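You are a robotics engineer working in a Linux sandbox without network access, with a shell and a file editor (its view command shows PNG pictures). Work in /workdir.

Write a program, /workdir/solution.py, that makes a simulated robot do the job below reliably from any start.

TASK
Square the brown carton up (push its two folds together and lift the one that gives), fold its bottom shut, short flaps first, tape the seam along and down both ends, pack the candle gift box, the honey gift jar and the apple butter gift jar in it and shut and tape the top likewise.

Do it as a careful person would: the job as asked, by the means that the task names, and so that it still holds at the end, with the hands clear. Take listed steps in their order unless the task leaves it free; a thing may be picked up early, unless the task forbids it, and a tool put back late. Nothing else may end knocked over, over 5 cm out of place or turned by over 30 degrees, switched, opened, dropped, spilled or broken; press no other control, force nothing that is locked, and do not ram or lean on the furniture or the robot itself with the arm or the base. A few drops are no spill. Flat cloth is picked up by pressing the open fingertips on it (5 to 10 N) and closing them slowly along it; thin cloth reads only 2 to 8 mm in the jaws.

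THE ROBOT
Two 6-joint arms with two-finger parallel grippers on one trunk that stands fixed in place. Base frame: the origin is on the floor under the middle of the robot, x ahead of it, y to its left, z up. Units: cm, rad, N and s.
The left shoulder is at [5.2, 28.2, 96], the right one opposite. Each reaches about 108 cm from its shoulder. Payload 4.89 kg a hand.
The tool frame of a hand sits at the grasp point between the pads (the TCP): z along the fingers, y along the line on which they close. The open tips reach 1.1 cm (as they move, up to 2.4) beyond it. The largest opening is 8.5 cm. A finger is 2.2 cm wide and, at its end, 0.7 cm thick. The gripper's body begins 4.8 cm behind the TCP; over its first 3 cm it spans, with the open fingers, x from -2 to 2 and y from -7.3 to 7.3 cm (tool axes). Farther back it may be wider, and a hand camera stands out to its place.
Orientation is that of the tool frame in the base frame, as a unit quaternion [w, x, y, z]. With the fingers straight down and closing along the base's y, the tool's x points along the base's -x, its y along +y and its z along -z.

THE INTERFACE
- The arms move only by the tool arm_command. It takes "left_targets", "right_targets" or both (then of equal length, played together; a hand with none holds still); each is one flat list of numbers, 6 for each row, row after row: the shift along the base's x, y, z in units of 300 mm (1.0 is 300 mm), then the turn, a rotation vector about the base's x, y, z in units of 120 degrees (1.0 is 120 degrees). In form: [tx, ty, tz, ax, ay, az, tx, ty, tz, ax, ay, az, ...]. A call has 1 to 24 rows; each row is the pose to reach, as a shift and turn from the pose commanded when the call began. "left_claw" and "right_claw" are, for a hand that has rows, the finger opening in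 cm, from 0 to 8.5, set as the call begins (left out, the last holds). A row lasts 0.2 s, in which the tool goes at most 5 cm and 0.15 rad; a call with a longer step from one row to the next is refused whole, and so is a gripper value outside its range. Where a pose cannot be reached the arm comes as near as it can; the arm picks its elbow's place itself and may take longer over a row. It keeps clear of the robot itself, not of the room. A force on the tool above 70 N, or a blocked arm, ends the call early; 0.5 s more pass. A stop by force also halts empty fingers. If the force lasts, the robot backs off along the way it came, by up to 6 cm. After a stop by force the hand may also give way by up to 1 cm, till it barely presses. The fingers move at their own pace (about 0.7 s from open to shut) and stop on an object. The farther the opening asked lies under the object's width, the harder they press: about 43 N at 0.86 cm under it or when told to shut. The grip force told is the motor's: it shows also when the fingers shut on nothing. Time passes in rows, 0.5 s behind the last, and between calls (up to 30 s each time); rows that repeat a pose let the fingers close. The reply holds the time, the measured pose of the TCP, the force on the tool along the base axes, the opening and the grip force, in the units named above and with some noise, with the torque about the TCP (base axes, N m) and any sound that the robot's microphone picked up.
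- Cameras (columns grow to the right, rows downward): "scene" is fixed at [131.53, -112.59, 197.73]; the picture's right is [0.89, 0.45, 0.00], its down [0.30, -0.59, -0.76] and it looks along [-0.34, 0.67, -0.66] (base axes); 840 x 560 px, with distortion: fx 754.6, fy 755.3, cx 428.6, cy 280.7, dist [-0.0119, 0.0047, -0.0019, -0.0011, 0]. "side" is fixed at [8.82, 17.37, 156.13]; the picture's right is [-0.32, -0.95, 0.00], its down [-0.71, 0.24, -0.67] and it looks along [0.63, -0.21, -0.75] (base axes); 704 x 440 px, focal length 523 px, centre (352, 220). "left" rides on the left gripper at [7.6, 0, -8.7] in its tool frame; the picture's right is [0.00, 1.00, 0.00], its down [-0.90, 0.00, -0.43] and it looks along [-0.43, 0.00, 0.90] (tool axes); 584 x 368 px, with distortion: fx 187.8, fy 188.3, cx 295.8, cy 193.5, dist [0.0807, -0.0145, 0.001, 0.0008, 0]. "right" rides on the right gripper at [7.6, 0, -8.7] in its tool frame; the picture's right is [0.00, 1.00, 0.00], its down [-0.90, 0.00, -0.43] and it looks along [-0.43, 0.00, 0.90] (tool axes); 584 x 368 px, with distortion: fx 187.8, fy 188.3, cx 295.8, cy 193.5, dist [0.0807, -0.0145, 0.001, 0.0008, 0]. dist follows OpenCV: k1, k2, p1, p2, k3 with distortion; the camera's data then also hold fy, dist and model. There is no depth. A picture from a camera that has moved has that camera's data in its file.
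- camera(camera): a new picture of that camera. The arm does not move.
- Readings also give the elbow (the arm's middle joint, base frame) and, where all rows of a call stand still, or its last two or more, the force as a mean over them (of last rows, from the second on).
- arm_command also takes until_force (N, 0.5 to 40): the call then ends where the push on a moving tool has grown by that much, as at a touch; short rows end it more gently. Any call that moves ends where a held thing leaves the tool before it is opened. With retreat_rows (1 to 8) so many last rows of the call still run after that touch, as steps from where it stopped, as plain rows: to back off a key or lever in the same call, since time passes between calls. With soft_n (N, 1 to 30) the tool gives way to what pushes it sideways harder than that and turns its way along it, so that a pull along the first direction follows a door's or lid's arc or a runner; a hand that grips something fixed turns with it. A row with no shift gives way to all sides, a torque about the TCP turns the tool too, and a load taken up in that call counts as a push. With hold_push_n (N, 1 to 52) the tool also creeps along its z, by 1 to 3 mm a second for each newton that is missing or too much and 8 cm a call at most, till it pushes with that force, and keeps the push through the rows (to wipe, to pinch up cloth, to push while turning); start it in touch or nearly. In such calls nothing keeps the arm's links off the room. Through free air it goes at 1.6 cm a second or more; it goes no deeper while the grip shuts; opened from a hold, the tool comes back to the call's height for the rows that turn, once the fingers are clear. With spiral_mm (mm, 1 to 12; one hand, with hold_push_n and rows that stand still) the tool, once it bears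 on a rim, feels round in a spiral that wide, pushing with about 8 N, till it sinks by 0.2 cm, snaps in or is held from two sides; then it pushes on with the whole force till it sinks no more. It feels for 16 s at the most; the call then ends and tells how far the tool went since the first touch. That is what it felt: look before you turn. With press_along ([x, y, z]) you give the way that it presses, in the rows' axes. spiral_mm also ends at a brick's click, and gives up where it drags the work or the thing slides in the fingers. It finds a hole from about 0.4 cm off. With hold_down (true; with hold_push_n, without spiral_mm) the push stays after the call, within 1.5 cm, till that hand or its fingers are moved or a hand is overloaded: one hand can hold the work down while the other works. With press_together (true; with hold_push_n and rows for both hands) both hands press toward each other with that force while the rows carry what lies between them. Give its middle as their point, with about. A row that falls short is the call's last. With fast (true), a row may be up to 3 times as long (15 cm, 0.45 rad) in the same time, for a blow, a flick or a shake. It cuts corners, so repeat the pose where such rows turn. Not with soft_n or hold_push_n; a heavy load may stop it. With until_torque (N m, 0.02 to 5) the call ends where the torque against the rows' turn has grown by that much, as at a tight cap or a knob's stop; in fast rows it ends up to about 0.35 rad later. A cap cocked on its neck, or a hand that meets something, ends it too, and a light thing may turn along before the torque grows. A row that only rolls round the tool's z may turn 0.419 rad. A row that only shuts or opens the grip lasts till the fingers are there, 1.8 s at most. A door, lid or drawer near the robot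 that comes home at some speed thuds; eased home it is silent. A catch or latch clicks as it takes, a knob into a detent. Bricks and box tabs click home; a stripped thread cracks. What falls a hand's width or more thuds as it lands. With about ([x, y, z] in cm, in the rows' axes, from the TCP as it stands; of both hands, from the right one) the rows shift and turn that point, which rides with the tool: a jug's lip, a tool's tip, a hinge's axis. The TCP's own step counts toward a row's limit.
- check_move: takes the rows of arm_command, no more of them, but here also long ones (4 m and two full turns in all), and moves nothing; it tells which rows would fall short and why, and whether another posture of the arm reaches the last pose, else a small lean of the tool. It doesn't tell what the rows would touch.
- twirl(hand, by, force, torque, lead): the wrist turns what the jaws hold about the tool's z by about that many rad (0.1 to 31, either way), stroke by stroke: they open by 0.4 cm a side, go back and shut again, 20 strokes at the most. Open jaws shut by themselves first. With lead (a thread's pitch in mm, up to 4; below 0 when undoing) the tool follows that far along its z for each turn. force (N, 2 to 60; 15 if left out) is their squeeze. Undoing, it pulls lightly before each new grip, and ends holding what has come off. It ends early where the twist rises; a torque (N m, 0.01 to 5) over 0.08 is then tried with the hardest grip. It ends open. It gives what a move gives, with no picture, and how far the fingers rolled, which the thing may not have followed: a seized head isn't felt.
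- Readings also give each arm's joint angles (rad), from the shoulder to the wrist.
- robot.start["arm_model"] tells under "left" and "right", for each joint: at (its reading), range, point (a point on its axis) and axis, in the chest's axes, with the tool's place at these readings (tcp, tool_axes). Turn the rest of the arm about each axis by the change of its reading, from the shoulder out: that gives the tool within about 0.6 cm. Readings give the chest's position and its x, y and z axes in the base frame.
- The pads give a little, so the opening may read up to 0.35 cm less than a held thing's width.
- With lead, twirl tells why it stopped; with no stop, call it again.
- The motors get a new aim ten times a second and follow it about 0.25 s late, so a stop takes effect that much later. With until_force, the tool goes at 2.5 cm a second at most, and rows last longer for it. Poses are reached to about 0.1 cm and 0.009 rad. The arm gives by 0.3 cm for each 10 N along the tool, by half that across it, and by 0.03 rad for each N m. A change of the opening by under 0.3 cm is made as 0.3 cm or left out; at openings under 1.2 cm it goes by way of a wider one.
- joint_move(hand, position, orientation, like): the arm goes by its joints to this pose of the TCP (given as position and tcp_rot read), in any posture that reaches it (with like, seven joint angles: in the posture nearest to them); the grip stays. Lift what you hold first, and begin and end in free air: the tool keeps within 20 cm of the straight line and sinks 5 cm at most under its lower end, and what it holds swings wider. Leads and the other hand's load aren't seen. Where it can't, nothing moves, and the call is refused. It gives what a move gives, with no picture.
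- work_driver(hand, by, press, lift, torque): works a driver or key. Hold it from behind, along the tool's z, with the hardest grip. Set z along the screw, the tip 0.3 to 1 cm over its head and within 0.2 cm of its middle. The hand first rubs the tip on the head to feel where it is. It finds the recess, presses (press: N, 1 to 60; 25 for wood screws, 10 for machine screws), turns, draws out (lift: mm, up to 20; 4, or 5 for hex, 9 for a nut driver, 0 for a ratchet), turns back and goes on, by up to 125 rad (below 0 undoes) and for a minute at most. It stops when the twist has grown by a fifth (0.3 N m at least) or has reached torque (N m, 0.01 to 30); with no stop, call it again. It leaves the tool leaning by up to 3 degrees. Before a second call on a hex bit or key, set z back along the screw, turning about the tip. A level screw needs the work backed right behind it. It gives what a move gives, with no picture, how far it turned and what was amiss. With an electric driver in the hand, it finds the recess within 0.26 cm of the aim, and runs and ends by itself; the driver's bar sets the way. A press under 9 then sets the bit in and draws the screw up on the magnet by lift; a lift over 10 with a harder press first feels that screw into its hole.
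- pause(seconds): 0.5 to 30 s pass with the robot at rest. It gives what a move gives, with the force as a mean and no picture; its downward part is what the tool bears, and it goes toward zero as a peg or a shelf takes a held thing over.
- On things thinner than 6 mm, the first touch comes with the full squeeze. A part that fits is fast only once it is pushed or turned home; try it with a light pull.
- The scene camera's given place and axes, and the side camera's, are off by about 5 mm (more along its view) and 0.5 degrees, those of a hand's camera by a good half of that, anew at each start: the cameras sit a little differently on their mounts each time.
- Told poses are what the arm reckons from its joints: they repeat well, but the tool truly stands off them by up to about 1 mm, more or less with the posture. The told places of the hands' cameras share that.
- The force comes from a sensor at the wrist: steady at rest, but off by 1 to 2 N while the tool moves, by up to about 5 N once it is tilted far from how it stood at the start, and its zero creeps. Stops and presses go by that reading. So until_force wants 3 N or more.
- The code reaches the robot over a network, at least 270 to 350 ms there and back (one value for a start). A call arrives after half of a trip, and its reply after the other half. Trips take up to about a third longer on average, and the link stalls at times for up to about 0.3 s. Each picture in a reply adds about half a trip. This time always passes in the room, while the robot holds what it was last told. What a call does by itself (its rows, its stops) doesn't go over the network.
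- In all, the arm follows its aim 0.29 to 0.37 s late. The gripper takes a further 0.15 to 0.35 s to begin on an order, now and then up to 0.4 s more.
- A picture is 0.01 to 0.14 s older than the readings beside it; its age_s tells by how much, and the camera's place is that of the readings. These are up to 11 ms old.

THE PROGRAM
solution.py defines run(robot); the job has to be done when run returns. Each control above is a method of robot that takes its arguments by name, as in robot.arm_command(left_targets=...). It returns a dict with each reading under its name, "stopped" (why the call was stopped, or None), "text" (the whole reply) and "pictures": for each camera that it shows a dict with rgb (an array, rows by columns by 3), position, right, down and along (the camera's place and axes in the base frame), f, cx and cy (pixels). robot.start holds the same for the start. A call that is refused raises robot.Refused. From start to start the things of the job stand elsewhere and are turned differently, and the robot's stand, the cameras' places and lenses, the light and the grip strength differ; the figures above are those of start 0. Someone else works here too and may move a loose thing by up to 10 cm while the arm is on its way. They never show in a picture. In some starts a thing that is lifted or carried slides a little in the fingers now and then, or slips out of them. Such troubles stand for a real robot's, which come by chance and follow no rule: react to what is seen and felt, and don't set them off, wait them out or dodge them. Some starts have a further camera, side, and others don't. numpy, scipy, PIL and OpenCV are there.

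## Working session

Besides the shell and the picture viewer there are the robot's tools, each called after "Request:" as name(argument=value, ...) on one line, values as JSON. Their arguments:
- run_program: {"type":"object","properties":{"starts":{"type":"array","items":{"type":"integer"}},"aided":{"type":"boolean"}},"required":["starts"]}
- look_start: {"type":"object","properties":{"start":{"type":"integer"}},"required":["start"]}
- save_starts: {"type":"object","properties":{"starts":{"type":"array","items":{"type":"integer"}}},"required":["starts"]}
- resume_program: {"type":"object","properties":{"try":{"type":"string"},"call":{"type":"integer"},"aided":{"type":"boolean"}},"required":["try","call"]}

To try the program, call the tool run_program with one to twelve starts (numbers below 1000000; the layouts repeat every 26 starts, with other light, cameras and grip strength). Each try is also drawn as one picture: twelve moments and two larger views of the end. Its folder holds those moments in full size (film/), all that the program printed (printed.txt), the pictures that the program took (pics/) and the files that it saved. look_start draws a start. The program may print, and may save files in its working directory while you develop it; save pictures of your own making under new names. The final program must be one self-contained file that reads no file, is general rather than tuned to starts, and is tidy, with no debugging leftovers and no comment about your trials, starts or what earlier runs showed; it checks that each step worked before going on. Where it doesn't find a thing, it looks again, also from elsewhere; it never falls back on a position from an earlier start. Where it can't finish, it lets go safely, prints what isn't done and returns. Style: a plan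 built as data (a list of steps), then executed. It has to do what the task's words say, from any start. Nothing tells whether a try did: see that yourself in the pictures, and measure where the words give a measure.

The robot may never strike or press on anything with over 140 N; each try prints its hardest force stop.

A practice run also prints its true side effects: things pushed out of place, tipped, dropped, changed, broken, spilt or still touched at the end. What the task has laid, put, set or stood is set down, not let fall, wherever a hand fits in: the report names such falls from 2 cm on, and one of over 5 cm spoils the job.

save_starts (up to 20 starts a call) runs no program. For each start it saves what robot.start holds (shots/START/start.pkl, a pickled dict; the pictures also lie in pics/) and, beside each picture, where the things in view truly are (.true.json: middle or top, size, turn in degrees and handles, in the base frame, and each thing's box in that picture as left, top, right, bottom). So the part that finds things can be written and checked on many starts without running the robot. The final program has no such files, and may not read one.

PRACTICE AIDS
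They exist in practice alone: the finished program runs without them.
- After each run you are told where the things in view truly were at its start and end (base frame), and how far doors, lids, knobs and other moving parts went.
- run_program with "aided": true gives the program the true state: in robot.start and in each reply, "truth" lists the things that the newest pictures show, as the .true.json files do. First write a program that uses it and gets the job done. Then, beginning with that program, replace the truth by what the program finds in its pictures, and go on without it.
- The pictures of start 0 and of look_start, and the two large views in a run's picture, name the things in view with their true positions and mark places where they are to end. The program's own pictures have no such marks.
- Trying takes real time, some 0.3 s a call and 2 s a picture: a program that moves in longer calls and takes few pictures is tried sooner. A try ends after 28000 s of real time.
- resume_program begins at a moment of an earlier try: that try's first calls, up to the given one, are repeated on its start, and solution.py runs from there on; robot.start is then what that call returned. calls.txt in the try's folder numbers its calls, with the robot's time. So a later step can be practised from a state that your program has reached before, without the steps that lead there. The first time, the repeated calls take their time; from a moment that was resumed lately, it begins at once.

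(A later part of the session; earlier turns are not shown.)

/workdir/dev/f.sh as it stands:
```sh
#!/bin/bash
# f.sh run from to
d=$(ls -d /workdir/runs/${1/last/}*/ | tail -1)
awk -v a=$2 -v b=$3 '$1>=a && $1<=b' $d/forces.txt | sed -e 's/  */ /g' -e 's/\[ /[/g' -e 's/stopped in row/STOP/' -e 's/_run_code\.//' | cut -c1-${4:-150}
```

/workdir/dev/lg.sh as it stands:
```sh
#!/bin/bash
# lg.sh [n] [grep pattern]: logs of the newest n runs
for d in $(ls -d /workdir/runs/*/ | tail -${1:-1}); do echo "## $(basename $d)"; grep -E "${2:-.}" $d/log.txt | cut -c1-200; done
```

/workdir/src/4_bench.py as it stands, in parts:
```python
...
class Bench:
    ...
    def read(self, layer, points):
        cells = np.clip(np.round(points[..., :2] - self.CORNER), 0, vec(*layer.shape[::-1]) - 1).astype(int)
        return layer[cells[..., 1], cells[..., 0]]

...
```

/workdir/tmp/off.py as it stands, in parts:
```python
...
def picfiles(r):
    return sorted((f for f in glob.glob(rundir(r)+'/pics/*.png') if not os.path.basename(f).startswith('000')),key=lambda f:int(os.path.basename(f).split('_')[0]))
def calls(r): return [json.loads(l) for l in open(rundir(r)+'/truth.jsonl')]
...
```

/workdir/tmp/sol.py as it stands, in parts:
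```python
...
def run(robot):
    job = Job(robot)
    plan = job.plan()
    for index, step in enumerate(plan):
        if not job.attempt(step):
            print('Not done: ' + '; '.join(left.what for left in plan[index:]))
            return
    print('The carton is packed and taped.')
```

Request:
run_program(starts=[20,21,11,7,8,10,24], aided=true)

```text
start 20: the program ran to its end; ended at 1281 s after 475 calls; force stops 0; side effects: none; picture: runs/061_start20/film.png
truly, at the start (base frame, cm): brown carton middle [76.7, -18.7, 74.2], turned -45.0 degrees; candle gift box middle [64.8, 11.7, 75.6], turned 151.0 degrees; brown carton inside top [73.2, -22.2, 81.8], turned -45.0 degrees; honey gift jar middle [75.9, 4.7, 77.0], turned 125.0 degrees; apple butter gift jar middle [63.5, -0.8, 77.0], turned 89.0 degrees; brown carton left bottom flap middle [67.9, -22.6, 74.8], turned to 0.0 degrees (shut 90.0, open 0.0); brown carton front bottom flap middle [70.1, -25.4, 74.2], turned to 0.0 degrees (shut 90.0, open 0.0); brown carton back bottom flap middle [80.7, -36.0, 75.1], turned to 0.0 degrees (shut 90.0, open 0.0); brown carton left wall middle [74.2, -16.3, 74.8], turned to 2.0 degrees (shut 90.0, open 0.0); brown carton right bottom flap middle [83.4, -38.2, 74.4], turned to -0.0 degrees (shut 90.0, open 0.0); brown carton back wall middle [87.3, -29.3, 75.1], turned to 178.0 degrees (shut 90.0, open 0.0); brown carton right wall middle [89.8, -31.8, 74.4], turned to 2.0 degrees (shut 90.0, open 0.0); brown carton left top flap middle [80.6, -9.9, 74.8], turned to 0.0 degrees (shut 90.0, open 0.0); brown carton front top flap middle [83.4, -12.1, 74.2], turned to 0.0 degrees (shut 90.0, open 0.0); brown carton back top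 flap middle [94.0, -22.7, 75.1], turned to 0.0 degrees (shut 90.0, open 0.0)
truly, at the end (base frame, cm): brown carton middle [69.8, -5.0, 79.7], turned -45.0 degrees; candle gift box middle [68.4, -14.5, 76.3], turned -134.0 degrees; brown carton inside top [64.4, -10.3, 74.8], turned -45.0 degrees; honey gift jar middle [66.4, -7.6, 77.4], turned -109.0 degrees; apple butter gift jar middle [61.6, -12.3, 77.4], turned -28.0 degrees; brown carton left top flap middle [59.3, -5.1, 84.9], turned to 90.0 degrees (shut 90.0, open 0.0); brown carton left wall middle [56.6, -2.4, 79.7], turned to 89.4 degrees (shut 90.0, open 0.0); brown carton front top flap middle [67.1, -7.6, 85.3], turned to 89.8 degrees (shut 90.0, open 0.0); brown carton back top flap middle [61.7, -13.2, 85.3], turned to 89.8 degrees (shut 90.0, open 0.0); red tape gun middle [108.9, -46.5, 76.9], turned 32.0 degrees; brown carton left bottom flap middle [59.3, -5.1, 74.5], turned to 89.7 degrees (shut 90.0, open 0.0); brown carton back wall middle [59.0, -15.8, 79.7], turned to 90.6 degrees (shut 90.0, open 0.0); brown carton right top flap middle [69.6, -15.7, 84.9], turned to 89.8 degrees (shut 90.0, open 0.0); brown carton front bottom flap middle [67.1, -7.6, 74.2], turned to 90.0 degrees (shut 90.0, open 0.0); brown carton back bottom flap middle [61.7, -13.2, 74.2], turned to 90.0 degrees (shut 90.0, open 0.0); brown carton right bottom flap middle [69.6, -15.7, 74.5], turned to 89.7 degrees (shut 90.0, open 0.0)
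truly, parts that move: brown carton left bottom flap turns from 90 (shut) to 0 (open) degrees: 0 at the start, 0 to 152.3 on the way, 89.7 at the end; brown carton front bottom flap turns from 90 (shut) to 0 (open) degrees: 0 at the start, 0 to 90.4 on the way, 90 at the end; brown carton back bottom flap turns from 90 (shut) to 0 (open) degrees: 0 at the start, 0 to 90.3 on the way, 90 at the end; brown carton left wall turns from 90 (shut) to 0 (open) degrees: 2 at the start, 2 to 133.8 on the way, 89.4 at the end; brown carton right bottom flap turns from 90 (shut) to 0 (open) degrees: -0 at the start, -0.1 to 146.2 on the way, 89.7 at the end; brown carton back wall turns from 90 (shut) to 0 (open) degrees: 178 at the start, 46.2 to 178 on the way, 90.6 at the end; brown carton right wall turns from 90 (shut) to 0 (open) degrees: 2 at the start, 2 to 133.8 on the way, 89.4 at the end; brown carton left top flap turns from 90 (shut) to 0 (open) degrees: 0 at the start, 0 to 148.3 on the way, 90 at the end

start 21: the program ran to its end; ended at 1259 s after 490 calls; force stops 0; side effects: none; picture: runs/061_start21/film.png
truly, at the start (base frame, cm): brown carton middle [75.1, -7.6, 74.2], turned -32.0 degrees; candle gift box middle [46.5, 1.1, 75.6], turned -67.0 degrees; brown carton inside top [72.5, -11.8, 81.8], turned -32.0 degrees; honey gift jar middle [63.6, 24.0, 77.0], turned -42.0 degrees; apple butter gift jar middle [52.0, 9.4, 77.0], turned 129.0 degrees; brown carton left bottom flap middle [67.3, -13.3, 74.8], turned to 0.0 degrees (shut 90.0, open 0.0); brown carton front bottom flap middle [70.1, -15.5, 74.2], turned to 0.0 degrees (shut 90.0, open 0.0); brown carton back bottom flap middle [82.7, -23.5, 75.1], turned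 to 0.0 degrees (shut 90.0, open 0.0); brown carton left wall middle [72.2, -5.7, 74.8], turned to 2.0 degrees (shut 90.0, open 0.0); brown carton right bottom flap middle [85.9, -25.1, 74.4], turned to -0.0 degrees (shut 90.0, open 0.0); brown carton left top flap middle [77.0, 1.9, 74.8], turned to 0.0 degrees (shut 90.0, open 0.0); brown carton back wall middle [87.8, -15.6, 75.1], turned to 178.0 degrees (shut 90.0, open 0.0)
truly, at the end (base frame, cm): brown carton middle [71.9, -2.0, 79.7], turned -47.0 degrees; candle gift box middle [70.7, -11.1, 76.3], turned 44.0 degrees; brown carton inside top [66.3, -7.2, 74.8], turned -47.0 degrees; honey gift jar middle [68.8, -4.2, 77.4], turned -1.0 degrees; apple butter gift jar middle [63.9, -8.8, 77.4], turned -6.0 degrees; brown carton left top flap middle [61.3, -1.9, 84.9], turned to 89.7 degrees (shut 90.0, open 0.0); brown carton left wall middle [58.6, 0.9, 79.7], turned to 89.8 degrees (shut 90.0, open 0.0); red tape gun middle [99.7, -17.0, 76.9], turned 64.0 degrees; brown carton front top flap middle [69.1, -4.6, 85.3], turned to 90.0 degrees (shut 90.0, open 0.0); brown carton back top flap middle [63.5, -9.9, 85.3], turned to 89.9 degrees (shut 90.0, open 0.0); brown carton left bottom flap middle [61.3, -1.9, 74.5], turned to 89.7 degrees (shut 90.0, open 0.0); brown carton back wall middle [60.7, -12.5, 79.7], turned to 90.2 degrees (shut 90.0, open 0.0); brown carton right top flap middle [71.4, -12.6, 84.8], turned to 92.2 degrees (shut 90.0, open 0.0); brown carton front bottom flap middle [69.1, -4.6, 74.2], turned to 90.0 degrees (shut 90.0, open 0.0); brown carton back bottom flap middle [63.5, -9.9, 74.2], turned to 90.0 degrees (shut 90.0, open 0.0); brown carton right wall middle [74.0,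 -15.4, 79.7], turned to 89.8 degrees (shut 90.0, open 0.0)
truly, parts that move: brown carton left bottom flap turns from 90 (shut) to 0 (open) degrees: 0 at the start, 0 to 145.5 on the way, 89.7 at the end; brown carton front bottom flap turns from 90 (shut) to 0 (open) degrees: 0 at the start, 0 to 90.3 on the way, 90 at the end; brown carton back bottom flap turns from 90 (shut) to 0 (open) degrees: 0 at the start, 0 to 90.3 on the way, 90 at the end; brown carton left wall turns from 90 (shut) to 0 (open) degrees: 2 at the start, 2 to 132.9 on the way, 89.8 at the end; brown carton right bottom flap turns from 90 (shut) to 0 (open) degrees: -0 at the start, -0.1 to 154.1 on the way, 89.7 at the end; brown carton left top flap turns from 90 (shut) to 0 (open) degrees: 0 at the start, 0 to 146.3 on the way, 89.7 at the end; brown carton back wall turns from 90 (shut) to 0 (open) degrees: 178 at the start, 47.1 to 178 on the way, 90.2 at the end; brown carton right wall turns from 90 (shut) to 0 (open) degrees: 2 at the start, 2 to 132.9 on the way, 89.8 at the end

start 11: the program ran to its end; ended at 1122 s after 416 calls; force stops 0; side effects: none; picture: runs/061_start11/film.png
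truly, at the start (base frame, cm): brown carton middle [76.7, -12.5, 74.2], turned -37.0 degrees; candle gift box middle [59.9, 10.0, 75.6], turned -35.0 degrees; brown carton inside top [73.7, -16.4, 81.8], turned -37.0 degrees; honey gift jar middle [64.0, 26.8, 77.0], turned 2.0 degrees; apple butter gift jar middle [49.7, -5.1, 77.0], turned 83.0 degrees; brown carton front bottom flap middle [71.1, -19.9, 74.2], turned to 0.0 degrees (shut 90.0, open 0.0); brown carton left bottom flap middle [68.5, -17.5, 74.8], turned to 0.0 degrees (shut 90.0, open 0.0); brown carton back bottom flap middle [83.0, -29.0, 75.1], turned to 0.0 degrees (shut 90.0, open 0.0); brown carton right bottom flap middle [86.0, -30.8, 74.4], turned to -0.0 degrees (shut 90.0, open 0.0); brown carton left wall middle [73.9, -10.3, 74.8], turned to 2.0 degrees (shut 90.0, open 0.0); brown carton back wall middle [88.7, -21.5, 75.1], turned to 178.0 degrees (shut 90.0, open 0.0); brown carton right wall middle [91.5, -23.7, 74.4], turned to 2.0 degrees (shut 90.0, open 0.0); brown carton left top flap middle [79.4, -3.2, 74.8], turned to 0.0 degrees (shut 90.0, open 0.0); brown carton front top flap middle [82.4, -5.0, 74.2], turned to 0.0 degrees (shut 90.0, open 0.0); brown carton back top flap middle [94.4, -14.1, 75.1], turned to 0.0 degrees (shut 90.0, open 0.0)
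truly, at the end (base frame, cm): brown carton middle [71.4, -3.4, 79.7], turned -46.0 degrees; candle gift box middle [69.9, -12.9, 76.3], turned 45.0 degrees; brown carton inside top [65.8, -8.7, 74.8], turned -46.0 degrees; honey gift jar middle [68.0, -5.8, 77.4], turned 45.0 degrees; apple butter gift jar middle [63.0, -10.5, 77.4], turned -12.0 degrees; brown carton left top flap middle [60.7, -3.4, 84.9], turned to 89.9 degrees (shut 90.0, open 0.0); brown carton left wall middle [58.1, -0.7, 79.7], turned to 89.7 degrees (shut 90.0, open 0.0); brown carton back top flap middle [63.1, -11.4, 85.3], turned to 90.1 degrees (shut 90.0, open 0.0); brown carton front top flap middle [68.6, -6.0, 85.3], turned to 90.1 degrees (shut 90.0, open 0.0); red tape gun middle [107.0, -29.6, 76.9], turned 41.0 degrees; brown carton left bottom flap middle [60.7, -3.4, 74.6], turned to 91.2 degrees (shut 90.0, open 0.0); brown carton back wall middle [60.3, -14.1, 79.7], turned to 90.3 degrees (shut 90.0, open 0.0); brown carton back bottom flap middle [63.1, -11.4, 74.2], turned to 90.0 degrees (shut 90.0, open 0.0); brown carton front bottom flap middle [68.6, -6.0, 74.2], turned to 90.0 degrees (shut 90.0, open 0.0); brown carton right wall middle [73.6, -16.8, 79.7], turned to 89.7 degrees (shut 90.0, open 0.0)
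truly, parts that move: brown carton front bottom flap turns from 90 (shut) to 0 (open) degrees: 0 at the start, 0 to 90.3 on the way, 90 at the end; brown carton left bottom flap turns from 90 (shut) to 0 (open) degrees: 0 at the start, 0 to 155 on the way, 91.2 at the end; brown carton back bottom flap turns from 90 (shut) to 0 (open) degrees: 0 at the start, 0 to 90.3 on the way, 90 at the end; brown carton right bottom flap turns from 90 (shut) to 0 (open) degrees: -0 at the start, -0.1 to 145 on the way, 89.7 at the end; brown carton left wall turns from 90 (shut) to 0 (open) degrees: 2 at the start, 2 to 134.1 on the way, 89.7 at the end; brown carton back wall turns from 90 (shut) to 0 (open) degrees: 178 at the start, 45.9 to 178 on the way, 90.3 at the end; brown carton right wall turns from 90 (shut) to 0 (open) degrees: 2 at the start, 2 to 134.1 on the way, 89.7 at the end; brown carton left top flap turns from 90 (shut) to 0 (open) degrees: 0 at the start, 0 to 148.1 on the way, 89.9 at the end

start 7: the program ran to its end; ended at 1277 s after 473 calls; force stops 0; side effects: none; picture: runs/061_start7/film.png
truly, at the start (base frame, cm): brown carton middle [81.8, -18.4, 74.2], turned -38.0 degrees; candle gift box middle [78.0, 9.3, 75.6], turned 51.0 degrees; brown carton inside top [78.8, -22.4, 81.8], turned -38.0 degrees; honey gift jar middle [54.8, 8.7, 77.0], turned 113.0 degrees; apple butter gift jar middle [65.8, 1.8, 77.0], turned -21.0 degrees; brown carton left bottom flap middle [73.5, -23.4, 74.8], turned to 0.0 degrees (shut 90.0, open 0.0); brown carton front bottom flap middle [76.1, -25.9, 74.2], turned to 0.0 degrees (shut 90.0, open 0.0); brown carton left wall middle [79.0, -16.3, 74.8], turned to 2.0 degrees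 (shut 90.0, open 0.0); brown carton back bottom flap middle [87.9, -35.0, 75.1], turned to 0.0 degrees (shut 90.0, open 0.0); brown carton back wall middle [93.7, -27.6, 75.1], turned to 178.0 degrees (shut 90.0, open 0.0)
truly, at the end (base frame, cm): brown carton middle [72.9, 0.3, 79.7], turned -49.0 degrees; candle gift box middle [71.4, -9.0, 76.3], turned 42.0 degrees; brown carton inside top [67.1, -4.7, 74.8], turned -49.0 degrees; honey gift jar middle [69.4, -1.9, 77.4], turned 169.0 degrees; apple butter gift jar middle [64.1, -6.5, 77.4], turned -140.0 degrees; brown carton left top flap middle [62.4, 0.8, 84.8], turned to 91.6 degrees (shut 90.0, open 0.0); brown carton left wall middle [59.9, 3.6, 79.7], turned to 88.9 degrees (shut 90.0, open 0.0); brown carton front top flap middle [70.0, -2.2, 85.3], turned to 90.3 degrees (shut 90.0, open 0.0); brown carton back top flap middle [64.4, -7.4, 85.3], turned to 90.3 degrees (shut 90.0, open 0.0); red tape gun middle [104.6, -36.7, 76.9], turned -26.0 degrees; brown carton left bottom flap middle [62.4, 0.8, 74.5], turned to 89.7 degrees (shut 90.0, open 0.0); brown carton back wall middle [61.5, -9.9, 79.7], turned to 91.1 degrees (shut 90.0, open 0.0); brown carton front bottom flap middle [70.0, -2.2, 74.2], turned to 90.0 degrees (shut 90.0, open 0.0); brown carton back bottom flap middle [64.4, -7.4, 74.2], turned to 90.0 degrees (shut 90.0, open 0.0); brown carton right wall middle [74.5, -13.3, 79.7], turned to 88.9 degrees (shut 90.0, open 0.0)
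truly, parts that move: brown carton left bottom flap turns from 90 (shut) to 0 (open) degrees: 0 at the start, 0 to 150.9 on the way, 89.7 at the end; brown carton front bottom flap turns from 90 (shut) to 0 (open) degrees: 0 at the start, 0 to 90.4 on the way, 90 at the end; brown carton left wall turns from 90 (shut) to 0 (open) degrees: 2 at the start, 2 to 134.3 on the way, 88.9 at the end; brown carton back bottom flap turns from 90 (shut) to 0 (open) degrees: 0 at the start, 0 to 90.3 on the way, 90 at the end; brown carton back wall turns from 90 (shut) to 0 (open) degrees: 178 at the start, 45.7 to 178 on the way, 91.1 at the end; brown carton back top flap turns from 90 (shut) to 0 (open) degrees: 0 at the start, -79.4 to 90.3 on the way, 90.3 at the end; brown carton front top flap turns from 90 (shut) to 0 (open) degrees: 0 at the start, -79.8 to 90.3 on the way, 90.3 at the end; brown carton left top flap turns from 90 (shut) to 0 (open) degrees: 0 at the start, 0 to 151 on the way, 91.6 at the end

start 8: the program ran to its end; ended at 1134 s after 418 calls; force stops 0; side effects: none; picture: runs/061_start8/film.png
truly, at the start (base frame, cm): brown carton middle [76.7, -11.7, 74.2], turned -45.0 degrees; candle gift box middle [55.6, 14.8, 75.6], turned 95.0 degrees; brown carton inside top [73.2, -15.2, 81.8], turned -45.0 degrees; honey gift jar middle [52.5, -12.9, 77.0], turned -116.0 degrees; apple butter gift jar middle [49.5, 2.4, 77.0], turned 84.0 degrees; brown carton left bottom flap middle [67.9, -15.5, 74.8], turned to 0.0 degrees (shut 90.0, open 0.0); brown carton front bottom flap middle [70.1, -18.3, 74.2], turned to 0.0 degrees (shut 90.0, open 0.0); brown carton back bottom flap middle [80.7, -28.9, 75.1], turned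 to 0.0 degrees (shut 90.0, open 0.0); brown carton left wall middle [74.2, -9.2, 74.8], turned to 2.0 degrees (shut 90.0, open 0.0); brown carton back wall middle [87.3, -22.3, 75.1], turned to 178.0 degrees (shut 90.0, open 0.0)
truly, at the end (base frame, cm): brown carton middle [71.4, -3.1, 79.7], turned -47.0 degrees; candle gift box middle [70.5, -12.5, 76.3], turned -136.0 degrees; brown carton inside top [65.7, -8.3, 74.8], turned -47.0 degrees; honey gift jar middle [68.5, -5.4, 77.4], turned -54.0 degrees; apple butter gift jar middle [63.5, -10.3, 77.4], turned -34.0 degrees; brown carton left top flap middle [60.9, -2.9, 84.9], turned to 89.9 degrees (shut 90.0, open 0.0); brown carton left wall middle [58.2, -0.2, 79.7], turned to 89.0 degrees (shut 90.0, open 0.0); brown carton front top flap middle [68.6, -5.7, 85.3], turned to 90.1 degrees (shut 90.0, open 0.0); brown carton back top flap middle [63.1, -11.1, 85.3], turned to 90.2 degrees (shut 90.0, open 0.0); red tape gun middle [107.0, -39.1, 76.9], turned 53.0 degrees; brown carton left bottom flap middle [60.9, -2.9, 74.6], turned to 89.9 degrees (shut 90.0, open 0.0); brown carton back wall middle [60.3, -13.7, 79.7], turned to 91.0 degrees (shut 90.0, open 0.0); brown carton right top flap middle [70.8, -13.8, 84.7], turned to 92.6 degrees (shut 90.0, open 0.0); brown carton front bottom flap middle [68.6, -5.7, 74.2], turned to 90.0 degrees (shut 90.0, open 0.0); brown carton back bottom flap middle [63.1, -11.1, 74.2], turned to 90.0 degrees (shut 90.0, open 0.0); brown carton right wall middle [73.4, -16.6, 79.7], turned to 89.0 degrees (shut 90.0, open 0.0)
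truly, parts that move: brown carton left bottom flap turns from 90 (shut) to 0 (open) degrees: 0 at the start, 0 to 152.7 on the way, 89.9 at the end; brown carton front bottom flap turns from 90 (shut) to 0 (open) degrees: 0 at the start, 0 to 90.3 on the way, 90 at the end; brown carton back bottom flap turns from 90 (shut) to 0 (open) degrees: 0 at the start, 0 to 90.3 on the way, 90 at the end; brown carton left wall turns from 90 (shut) to 0 (open) degrees: 2 at the start, 2 to 133.6 on the way, 89 at the end; brown carton back wall turns from 90 (shut) to 0 (open) degrees: 178 at the start, 46.4 to 178 on the way, 91 at the end; brown carton left top flap turns from 90 (shut) to 0 (open) degrees: 0 at the start, 0 to 146.8 on the way, 89.9 at the end; brown carton back top flap turns from 90 (shut) to 0 (open) degrees: 0 at the start, -80 to 90.3 on the way, 90.2 at the end; brown carton front top flap turns from 90 (shut) to 0 (open) degrees: 0 at the start, -79.8 to 90.3 on the way, 90.1 at the end

start 10: the program ran to its end; ended at 1171 s after 424 calls; force stops 0; side effects: none; picture: runs/061_start10/film.png
truly, at the start (base frame, cm): candle gift box middle [67.3, 4.6, 75.6], turned -43.0 degrees; brown carton inside top [74.8, -13.1, 81.8], turned -73.0 degrees; honey gift jar middle [75.3, 9.3, 77.0], turned -157.0 degrees; apple butter gift jar middle [52.2, 2.6, 77.0], turned -158.0 degrees; brown carton back bottom flap middle [75.1, -28.7, 75.1], turned to 0.0 degrees (shut 90.0, open 0.0); brown carton right bottom flap middle [76.5, -31.9, 74.4], turned to -0.0 degrees (shut 90.0, open 0.0); brown carton front bottom flap middle [70.6, -14.4, 74.2], turned to 0.0 degrees (shut 90.0, open 0.0); brown carton left bottom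 flap middle [69.9, -10.9, 74.8], turned to 0.0 degrees (shut 90.0, open 0.0); brown carton back wall middle [84.1, -25.9, 75.1], turned to 178.0 degrees (shut 90.0, open 0.0); brown carton right wall middle [85.1, -29.3, 74.4], turned to 2.0 degrees (shut 90.0, open 0.0)
truly, at the end (base frame, cm): brown carton middle [71.4, -3.4, 79.7], turned -47.0 degrees; candle gift box middle [70.0, -13.1, 76.3], turned -135.0 degrees; brown carton inside top [65.8, -8.7, 74.8], turned -47.0 degrees; honey gift jar middle [68.2, -6.0, 77.4], turned -155.0 degrees; apple butter gift jar middle [63.4, -10.4, 77.4], turned 86.0 degrees; brown carton left top flap middle [60.9, -3.3, 84.9], turned to 90.0 degrees (shut 90.0, open 0.0); brown carton left wall middle [58.2, -0.6, 79.7], turned to 89.0 degrees (shut 90.0, open 0.0); brown carton front top flap middle [68.6, -6.0, 85.3], turned to 90.3 degrees (shut 90.0, open 0.0); brown carton back top flap middle [63.1, -11.5, 85.3], turned to 90.2 degrees (shut 90.0, open 0.0); red tape gun middle [110.8, -39.3, 76.9], turned 15.0 degrees; brown carton left bottom flap middle [60.9, -3.3, 74.5], turned to 89.7 degrees (shut 90.0, open 0.0); brown carton back wall middle [60.3, -14.1, 79.7], turned to 91.0 degrees (shut 90.0, open 0.0); brown carton right top flap middle [70.9, -14.2, 84.8], turned to 91.7 degrees (shut 90.0, open 0.0); brown carton front bottom flap middle [68.6, -6.0, 74.2], turned to 90.0 degrees (shut 90.0, open 0.0); brown carton back bottom flap middle [63.1, -11.5, 74.2], turned to 90.0 degrees (shut 90.0, open 0.0); brown carton right wall middle [73.5, -16.9, 79.7], turned to 89.0 degrees (shut 90.0, open 0.0)
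truly, parts that move: brown carton back bottom flap turns from 90 (shut) to 0 (open) degrees: 0 at the start, 0 to 90.4 on the way, 90 at the end; brown carton right bottom flap turns from 90 (shut) to 0 (open) degrees: -0 at the start, -0 to 149.4 on the way, 89.7 at the end; brown carton front bottom flap turns from 90 (shut) to 0 (open) degrees: 0 at the start, 0 to 90.4 on the way, 90 at the end; brown carton left bottom flap turns from 90 (shut) to 0 (open) degrees: 0 at the start, 0 to 151.3 on the way, 89.7 at the end; brown carton back wall turns from 90 (shut) to 0 (open) degrees: 178 at the start, 45.5 to 178 on the way, 91 at the end; brown carton right wall turns from 90 (shut) to 0 (open) degrees: 2 at the start, 2 to 134.5 on the way, 89 at the end; brown carton right top flap turns from 90 (shut) to 0 (open) degrees: -0 at the start, -0 to 151 on the way, 91.7 at the end; brown carton back top flap turns from 90 (shut) to 0 (open) degrees: 0 at the start, -79.7 to 90.3 on the way, 90.2 at the end

start 24: the program ran to its end; ended at 1145 s after 430 calls; force stops 0; side effects: none; picture: runs/061_start24/film.png
truly, at the start (base frame, cm): brown carton middle [79.3, -6.2, 74.2], turned -57.0 degrees; candle gift box middle [67.3, 25.5, 75.6], turned -64.0 degrees; brown carton inside top [75.1, -9.0, 81.8], turned -57.0 degrees; honey gift jar middle [65.3, 5.5, 77.0], turned 136.0 degrees; apple butter gift jar middle [52.3, 13.8, 77.0], turned -91.0 degrees; brown carton front bottom flap middle [71.4, -11.4, 74.2], turned to 0.0 degrees (shut 90.0, open 0.0); brown carton left bottom flap middle [69.8, -8.2, 74.8], turned to 0.0 degrees (shut 90.0, open 0.0); brown carton back bottom flap middle [79.6, -23.9, 75.1], turned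 to 0.0 degrees (shut 90.0, open 0.0); brown carton right bottom flap middle [81.8, -26.7, 74.4], turned to -0.0 degrees (shut 90.0, open 0.0); brown carton left wall middle [77.4, -3.3, 74.8], turned to 2.0 degrees (shut 90.0, open 0.0); brown carton back wall middle [87.5, -18.8, 75.1], turned to 178.0 degrees (shut 90.0, open 0.0); brown carton right wall middle [89.4, -21.8, 74.4], turned to 2.0 degrees (shut 90.0, open 0.0)
truly, at the end (base frame, cm): brown carton middle [72.5, -0.1, 79.7], turned -47.0 degrees; candle gift box middle [71.0, -9.8, 76.3], turned 44.0 degrees; brown carton inside top [66.9, -5.4, 74.8], turned -47.0 degrees; honey gift jar middle [69.0, -2.8, 77.4], turned -120.0 degrees; apple butter gift jar middle [64.0, -7.6, 77.4], turned 152.0 degrees; brown carton left top flap middle [61.9, 0.0, 84.9], turned to 89.7 degrees (shut 90.0, open 0.0); brown carton left wall middle [59.3, 2.7, 79.7], turned to 89.5 degrees (shut 90.0, open 0.0); brown carton back top flap middle [64.2, -8.1, 85.3], turned to 89.8 degrees (shut 90.0, open 0.0); brown carton front top flap middle [69.7, -2.8, 85.3], turned to 89.9 degrees (shut 90.0, open 0.0); red tape gun middle [112.9, -33.3, 76.9], turned 12.0 degrees; brown carton left bottom flap middle [61.9, 0.0, 74.5], turned to 89.7 degrees (shut 90.0, open 0.0); brown carton back wall middle [61.4, -10.7, 79.7], turned to 90.5 degrees (shut 90.0, open 0.0); brown carton back bottom flap middle [64.2, -8.1, 74.2], turned to 90.0 degrees (shut 90.0, open 0.0); brown carton front bottom flap middle [69.7, -2.8, 74.2], turned to 90.0 degrees (shut 90.0, open 0.0); brown carton right wall middle [74.6, -13.6, 79.7], turned to 89.5 degrees (shut 90.0, open 0.0)
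truly, parts that move: brown carton front bottom flap turns from 90 (shut) to 0 (open) degrees: 0 at the start, 0 to 90.3 on the way, 90 at the end; brown carton left bottom flap turns from 90 (shut) to 0 (open) degrees: 0 at the start, 0 to 148.5 on the way, 89.7 at the end; brown carton back bottom flap turns from 90 (shut) to 0 (open) degrees: 0 at the start, 0 to 90.3 on the way, 90 at the end; brown carton right bottom flap turns from 90 (shut) to 0 (open) degrees: -0 at the start, -0 to 152 on the way, 89.7 at the end; brown carton left wall turns from 90 (shut) to 0 (open) degrees: 2 at the start, 2 to 134 on the way, 89.5 at the end; brown carton back wall turns from 90 (shut) to 0 (open) degrees: 178 at the start, 46 to 178 on the way, 90.5 at the end; brown carton right wall turns from 90 (shut) to 0 (open) degrees: 2 at the start, 2 to 134 on the way, 89.5 at the end; brown carton right top flap turns from 90 (shut) to 0 (open) degrees: -0 at the start, -0 to 149.6 on the way, 90.8 at the end
```

```bash
cd /workdir; dev/lg.sh 7 '^[^ =]|!!|force|seek|do |hold' | grep -v "seek 10 " | cut -c1-130 | sed -e 's/The carton is packed and taped./OK/' | awk '/^##/{printf "\n%s ",$2; next}{printf "| %s ",$0}' | sed -e 's/  */ /g'
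```

```text
061_start10 | do 123 drag | OK 
061_start11 | clear the way: the candle gift box is no longer under the hand | seek 21 candle gift box True | !! 194 tape.lay_strip ['heard: thud'] | hold 199 [-9. -0.2 -1.6] pitch -11.8 False | OK 
061_start20 | !! 20 set_aside.pick ['SLIP z 6 34'] | clear the way: the candle gift box has slipped from the left hand | do 144 drag | hold 168 [-0.4 0.1 0.9] pitch -15.4 False | tape the bottom: the tape gun has slid too far in the fingers | hold 174 [-0.4 0.1 0.9] pitch -15.4 False | OK 
061_start21 | clear the way: the apple butter gift jar is no longer under the hand | seek 21 apple butter gift jar True | do 128 drag | !! 213 put_back.travel ['SLIP z 30 12'] | tape the bottom: the tape gun has slipped from the right hand | seek 224 tape gun True | !! 317 pack.pick ['SLIP z 8 34'] | pack the apple butter gift jar: the apple butter gift jar has slipped from the left hand | !! 437 put_back.travel ['SLIP z 23 24'] | tape the top: the tape gun has slipped from the right hand | seek 447 tape gun True | do 450 tip | do 460 drag | hold 480 [-0.1 -0. 0.3] pitch 2.4 True | OK 
061_start24 | do 124 drag | hold 148 [-0. -0.1 -0. ] pitch -3.3 True | hold 161 [ 0.2 -0.1 -0. ] pitch -3.3 True | hold 164 [ 0.2 -0.1 -0. ] pitch -3.3 True | hold 208 [ 0.2 -0.1 -0. ] pitch -3.3 True | hold 360 [-0.1 -0. 0. ] pitch -3.4 True | hold 373 [ 0.3 -0. 0. ] pitch -3.4 True | hold 376 [ 0.3 -0. 0. ] pitch -3.4 True | hold 420 [ 0.3 -0. 0. ] pitch -3.4 True | OK 
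061_start7 | !! 52 set_aside.pick ['SLIP z 8 34'] | clear the way: the apple butter gift jar has slipped from the left hand | !! 138 attempt2.fold_long_flaps ['SLIP z 24 24'] | do 146 drag | !! 228 put_back.travel ['SLIP z 30 21'] | tape the bottom: the tape gun has slipped from the right hand | seek 238 tape gun True | pack the honey gift jar: the honey gift jar is no longer under the hand | do 381 drag | OK 
061_start8 | !! 396 down_near_end.roll ['heard: snap, rip'] | !! 398 lay_strip.down_near_end ['heard: snap, rip'] | OK 
```

```bash
cd /workdir; dev/f.sh 061_start11 190 204 170; echo; dev/f.sh 061_start8 386 402 170; grep -h "  tape" runs/061*/log.txt | awk '$2>0.15' | tr '\n' ';'; cd tmp; python3 - <<'E'
from off import *
ims=[]
for r,cs in (('061_start11',(199,205,206)),('061_start8',(414,415,416,417,418))):
  for f,c in zip(picfiles(r)[-len(calls(r)):],calls(r)):
    if c[0] in cs:
        im=cv2.imread(f); cv2.putText(im,'%s %d %s'%(r,c[0],c[1]),(5,18),0,0.6,(0,255,255),2); ims.append(im)
while len(ims)%2: ims.append(ims[0]*0)
cv2.imwrite('a.png',np.vstack([np.hstack(ims[i:i+2]) for i in range(0,len(ims),2)]))
E
```

```text
190 488 tape.lay_strip l [-5. 6.3 23.8] F[0 -5 0] w0.0 g28 r [-26.8 -1.6 30.2] F[1 0 -7] w2.2 g36 
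191 490 tape.lay_strip l [-5. 18.4 29.8] F[0 -5 0] w0.0 g28 r [-26.8 -1.5 30.2] F[1 0 -7] w2.2 g36 
192 496 tape.lay_strip l [-5. 18.3 29.8] F[0 -6 0] w0.0 g28 r [-3.2 -1.5 42.7] F[1 0 -6] w2.2 g37 
193 502 tape.lay_strip l [-5. 18.3 29.8] F[-1 -5 0] w0.0 g29 r [28.1 -1.5 36.2] F[1 0 -5] w2.2 g36 
194 504 tape.lay_strip l [-5. 18.3 29.9] F[-1 -5 0] w0.0 g28 r [28. -1.5 26.2] F[3 0 3] w2.9 g36 heard: thud
195 510 put_back.travel l [-5. 18.3 29.9] F[-1 -5 0] w0.0 g28 r [34.2 1.4 21.8] F[3 -1 3] w2.3 g35 
196 516 put_back.travel l [-5. 18.3 29.8] F[-1 -5 0] w0.0 g28 r [39.4 3.9 16.2] F[1 0 -3] w2.2 g35 
197 521 put_back.travel l [-5. 18.3 29.8] F[-1 -5 0] w0.0 g28 r [43.7 5.5 9.9] F[0 1 -2] w2.2 g36 
198 524 put_back.travel l [-5. 18.3 29.8] F[-1 -5 0] w0.0 g28 r [44.6 5.8 8.2] F[1 0 -2] w2.2 g36 
200 527 tape.put_back l [-5. 18.3 29.8] F[-1 -5 0] w0.0 g28 r [44.3 -3.3 4.2] F[2 1 -4] w2.2 g36 
201 529 put_back.feel l [-5. 18.3 29.8] F[-1 -5 0] w0.0 g28 r [44.3 -3.3 3.4] F[1 1 -4] w2.2 g36 STOP 5 (right hand): the force on the tool changed
202 531 put_back.release l [-5. 18.3 29.8] F[-1 -5 0] w0.0 g28 r [44.4 -3.3 3.4] F[1 0 -2] w6.0 g0 
203 533 tape.put_back l [-5. 18.3 29.8] F[-1 -5 0] w0.0 g28 r [44.1 -6.7 11.6] F[1 1 -2] w6.1 g0 
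204 539 look_from.travel l [-12.3 3.8 25.3] F[-1 -3 1] w8.5 g0 r [32.8 1.2 17.5] F[1 0 -1] w8.5 g0 

386 1051 along_seam.roll l [-4.8 8.5 13.4] F[-4 -4 19] w0.0 g29 r [-15.5 1.2 30.8] F[0 -1 4] w2.2 g37 heard: rip
387 1053 along_seam.roll l [-4.8 8.5 13.4] F[-4 -3 19] w0.0 g28 r [-18.9 1.4 30.2] F[1 -1 3] w2.2 g37 heard: rip
388 1059 lay_strip.down_near_end l [-4.8 8.5 13.4] F[-4 -4 19] w0.0 g29 r [-26.5 2. 25.3] F[0 0 -3] w2.2 g36 
389 1060 lay_strip.down_near_end l [-4.8 8.5 13.4] F[-4 -4 19] w0.0 g29 r [-26.7 1.9 25. ] F[-1 0 -1] w2.2 g37 
390 1062 lay_strip.down_near_end l [-4.8 8.5 13.4] F[-4 -4 19] w0.0 g29 r [-26.7 1.9 24. ] F[-1 0 -2] w2.2 g37 
391 1063 down_near_end.roll l [-4.8 8.5 13.4] F[-3 -4 19] w0.0 g29 r [-26.2 1.9 23.9] F[-9 1 -2] w2.2 g37 heard: rip
392 1064 down_near_end.roll l [-4.8 8.5 13.4] F[-3 -4 19] w0.0 g29 r [-26.1 1.9 23.9] F[-9 1 -2] w2.2 g36 
393 1066 down_near_end.roll l [-4.8 8.5 13.4] F[-3 -4 19] w0.0 g29 r [-26.2 1.9 23. ] F[-8 0 -1] w2.2 g37 heard: rip
394 1067 down_near_end.roll l [-4.8 8.5 13.4] F[-3 -4 19] w0.0 g29 r [-26.2 1.9 21.8] F[-8 0 -2] w2.2 g37 
395 1068 down_near_end.roll l [-4.8 8.5 13.4] F[-3 -4 19] w0.0 g29 r [-26.2 1.9 20.7] F[-6 0 -2] w2.2 g37 heard: rip
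396 1070 down_near_end.roll l [-4.8 8.5 13.4] F[-3 -4 19] w0.0 g29 r [-26.1 1.9 19.9] F[-8 1 -1] w2.2 g37 heard: snap, rip
397 1072 lay_strip.down_near_end l [-4.8 8.5 13.4] F[-3 -3 19] w0.0 g30 r [-25.3 1.8 20.7] F[-5 0 -4] w2.2 g36 
398 1073 lay_strip.down_near_end l [-4.8 8.5 13.4] F[-3 -4 19] w0.0 g29 r [-24.2 1.8 21.6] F[-4 0 -4] w2.2 g37 heard: snap, rip
399 1075 lay_strip.down_near_end l [-4.8 8.5 13.4] F[-3 -3 19] w0.0 g29 r [-28. 2.1 21.6] F[0 0 -3] w2.2 g37 
400 1077 tape.lay_strip l [-4.7 8.5 16.6] F[-1 -2 -2] w0.0 g28 r [-28. 2.1 21.6] F[0 -1 -3] w2.2 g37 
401 1079 tape.lay_strip l [-4.1 20.4 22.6] F[-1 -3 -2] w0.0 g29 r [-28. 2.1 21.6] F[0 -1 -3] w2.2 g36 
402 1085 tape.lay_strip l [-4. 20.4 22.6] F[-1 -3 -1] w0.0 g29 r [-3.2 0.6 35. ] F[-1 0 -3] w2.2 g37 heard: snap
   tape 0.35 [0.03 0.  ];   tape 0.57 [0.48 0.59];   tape 0.35 [0.01 0.01];   tape 0.56 [0.52 0.63];   tape 0.41 [0.01 0.01];   tape 0.59 [0.44 0.6 ];   tape 0.33 [0.03 0.01];   tape 0.47 [0.52 0.58];   tape 0.35 [0.04 0.01];   tape 0.41 [0.01 0.  ];   tape 0.58 [0.51 0.7 ];   tape 0.25 [0.   0.02];   tape 0.54 [0.48 0.66];   tape 0.38 [0.03 0.01];   tape 0.54 [0.45 0.67];   tape 0.28 [0.02 0.01];   tape 0.57 [0.52 0.63];   tape 0.31 [0.01 0.01];   tape 0.49 [0.52 0.54];   tape 0.34 [0.02 0.02];   tape 0.47 [0.53 0.56];   tape 0.36 [0.03 0.01];   tape 0.54 [0.51 0.75];   tape 0.31 [0.03 0.02];   tape 0.58 [0.51 0.59];   tape 0.32 [0.02 0.01];   tape 0.54 [0.46 0.56];   tape 0.31 [0.02 0.  ];   tape 0.56 [0.47 0.65];
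```

View /workdir/tmp/a.png

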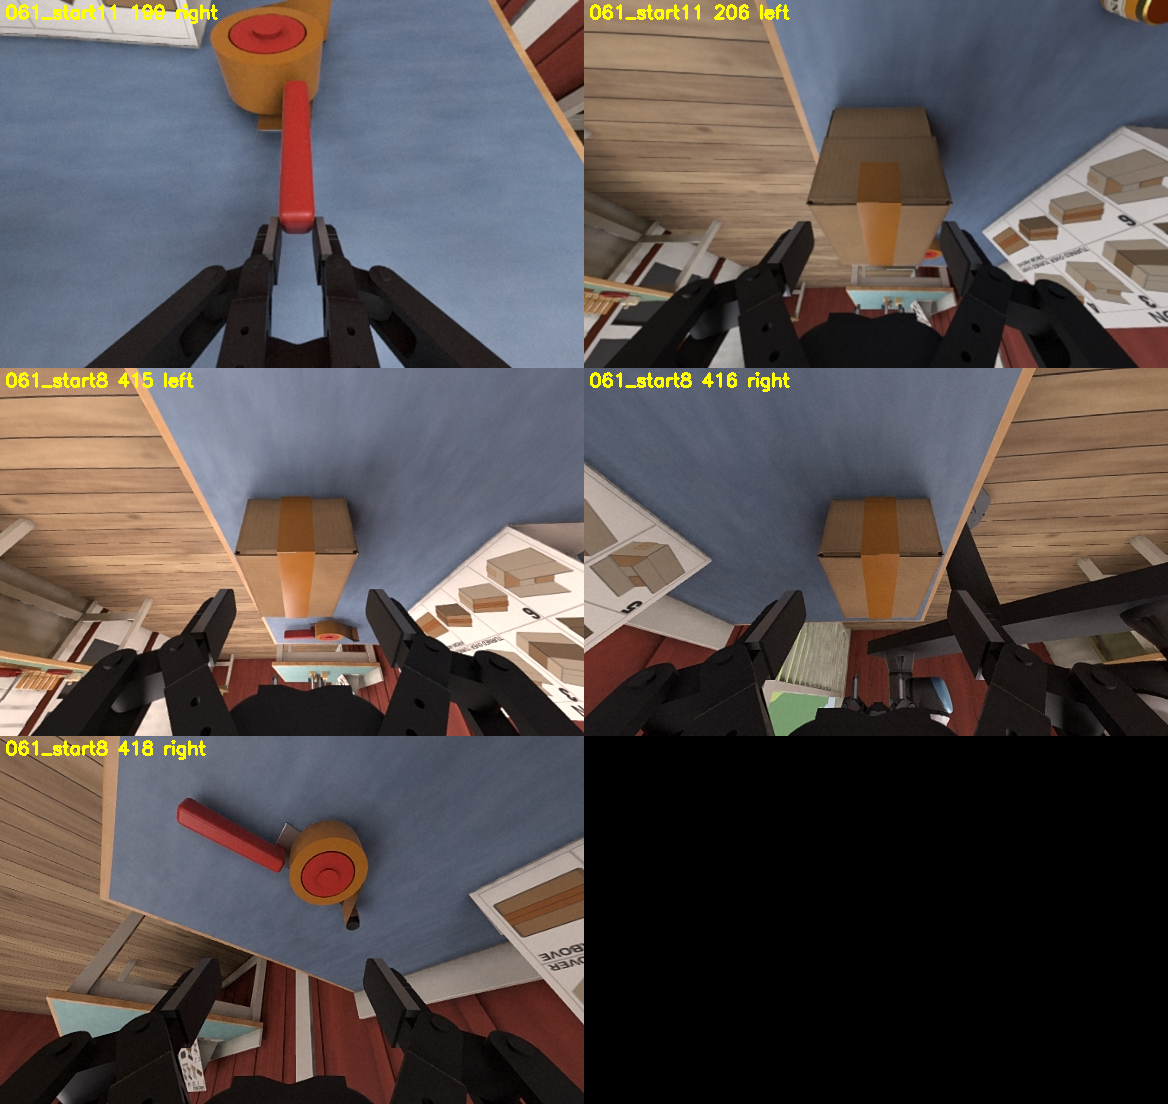

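```bash
cd /workdir; for d in runs/05[3-6]* runs/061*; do grep -H -A1 "SLIP" $d/log.txt | grep -E "SLIP|slipped" | sed -e 's/runs.//; s/.log.txt.//' | tr '\n' ' ' | sed -e 's/  */ /g' | cut -c1-400; grep -q SLIP $d/log.txt && echo; done; grep -h "in carton" runs/06*/log.txt runs/056*/log.txt | awk '{printf "%s ",$3}'
```

```text
055_start11 !! 176 put_back.travel ['SLIP z 30 21', 'heard: thud'] 

055_start12 !! 262 set_down.travel ['SLIP z 24 34', 'heard: thud'] 

056_start18 !! 275 pack.pick ['SLIP z 8 34'] 

056_start20 !! 157 put_back.travel ['SLIP z 32 22'] 

056_start21 !! 47 set_down.travel ['SLIP z 14 34'] 056_start21 !! 198 tape.lay_strip ['SLIP z 22 33'] 

061_start20 !! 20 set_aside.pick ['SLIP z 6 34'] 061_start20clear the way: the candle gift box has slipped from the left hand 

061_start21 !! 213 put_back.travel ['SLIP z 30 12'] 061_start21tape the bottom: the tape gun has slipped from the right hand 061_start21 !! 317 pack.pick ['SLIP z 8 34'] 061_start21pack the apple butter gift jar: the apple butter gift jar has slipped from the left hand 061_start21 !! 437 put_back.travel ['SLIP z 23 24'] 061_start21tape the top: the tape gun has slipped from the right hand 

061_start7 !! 52 set_aside.pick ['SLIP z 8 34'] 061_start7clear the way: the apple butter gift jar has slipped from the left hand 061_start7 !! 138 attempt2.fold_long_flaps ['SLIP z 24 24'] 061_start7 !! 228 put_back.travel ['SLIP z 30 21'] 061_start7tape the bottom: the tape gun has slipped from the right hand 

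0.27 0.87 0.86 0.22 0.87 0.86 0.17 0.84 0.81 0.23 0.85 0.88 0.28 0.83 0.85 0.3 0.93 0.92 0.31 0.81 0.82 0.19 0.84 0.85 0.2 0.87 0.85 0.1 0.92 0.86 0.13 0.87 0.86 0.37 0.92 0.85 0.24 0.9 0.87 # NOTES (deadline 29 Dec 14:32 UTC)
```

```bash
cd /workdir/tmp; cat > t22.py <<'E'
from off import *
ims=[]
for d in sorted(glob.glob('/workdir/runs/061*')+glob.glob('/workdir/runs/056*')):
    r=os.path.basename(d); L=open(d+'/log.txt').read().split('\n')
    for i,l in enumerate(L):
        if 'in carton' in l and float(l.split()[-1])<0.2:
            c=int(L[i+1].split('call ')[1].split()[0])
            for f,cc in zip(picfiles(r)[-len(calls(r)):],calls(r)):
                if cc[0]==c:
                    im=cv2.imread(f); cv2.putText(im,'%s %d %s'%(r,c,l.split()[-1]),(5,18),0,0.6,(0,255,255),2); ims.append(im)
while len(ims)%2: ims.append(ims[0]*0)
cv2.imwrite('a.png',np.vstack([np.hstack(ims[i:i+2]) for i in range(0,len(ims),2)]))
E
python3 t22.py
```

```text
(no output)
```

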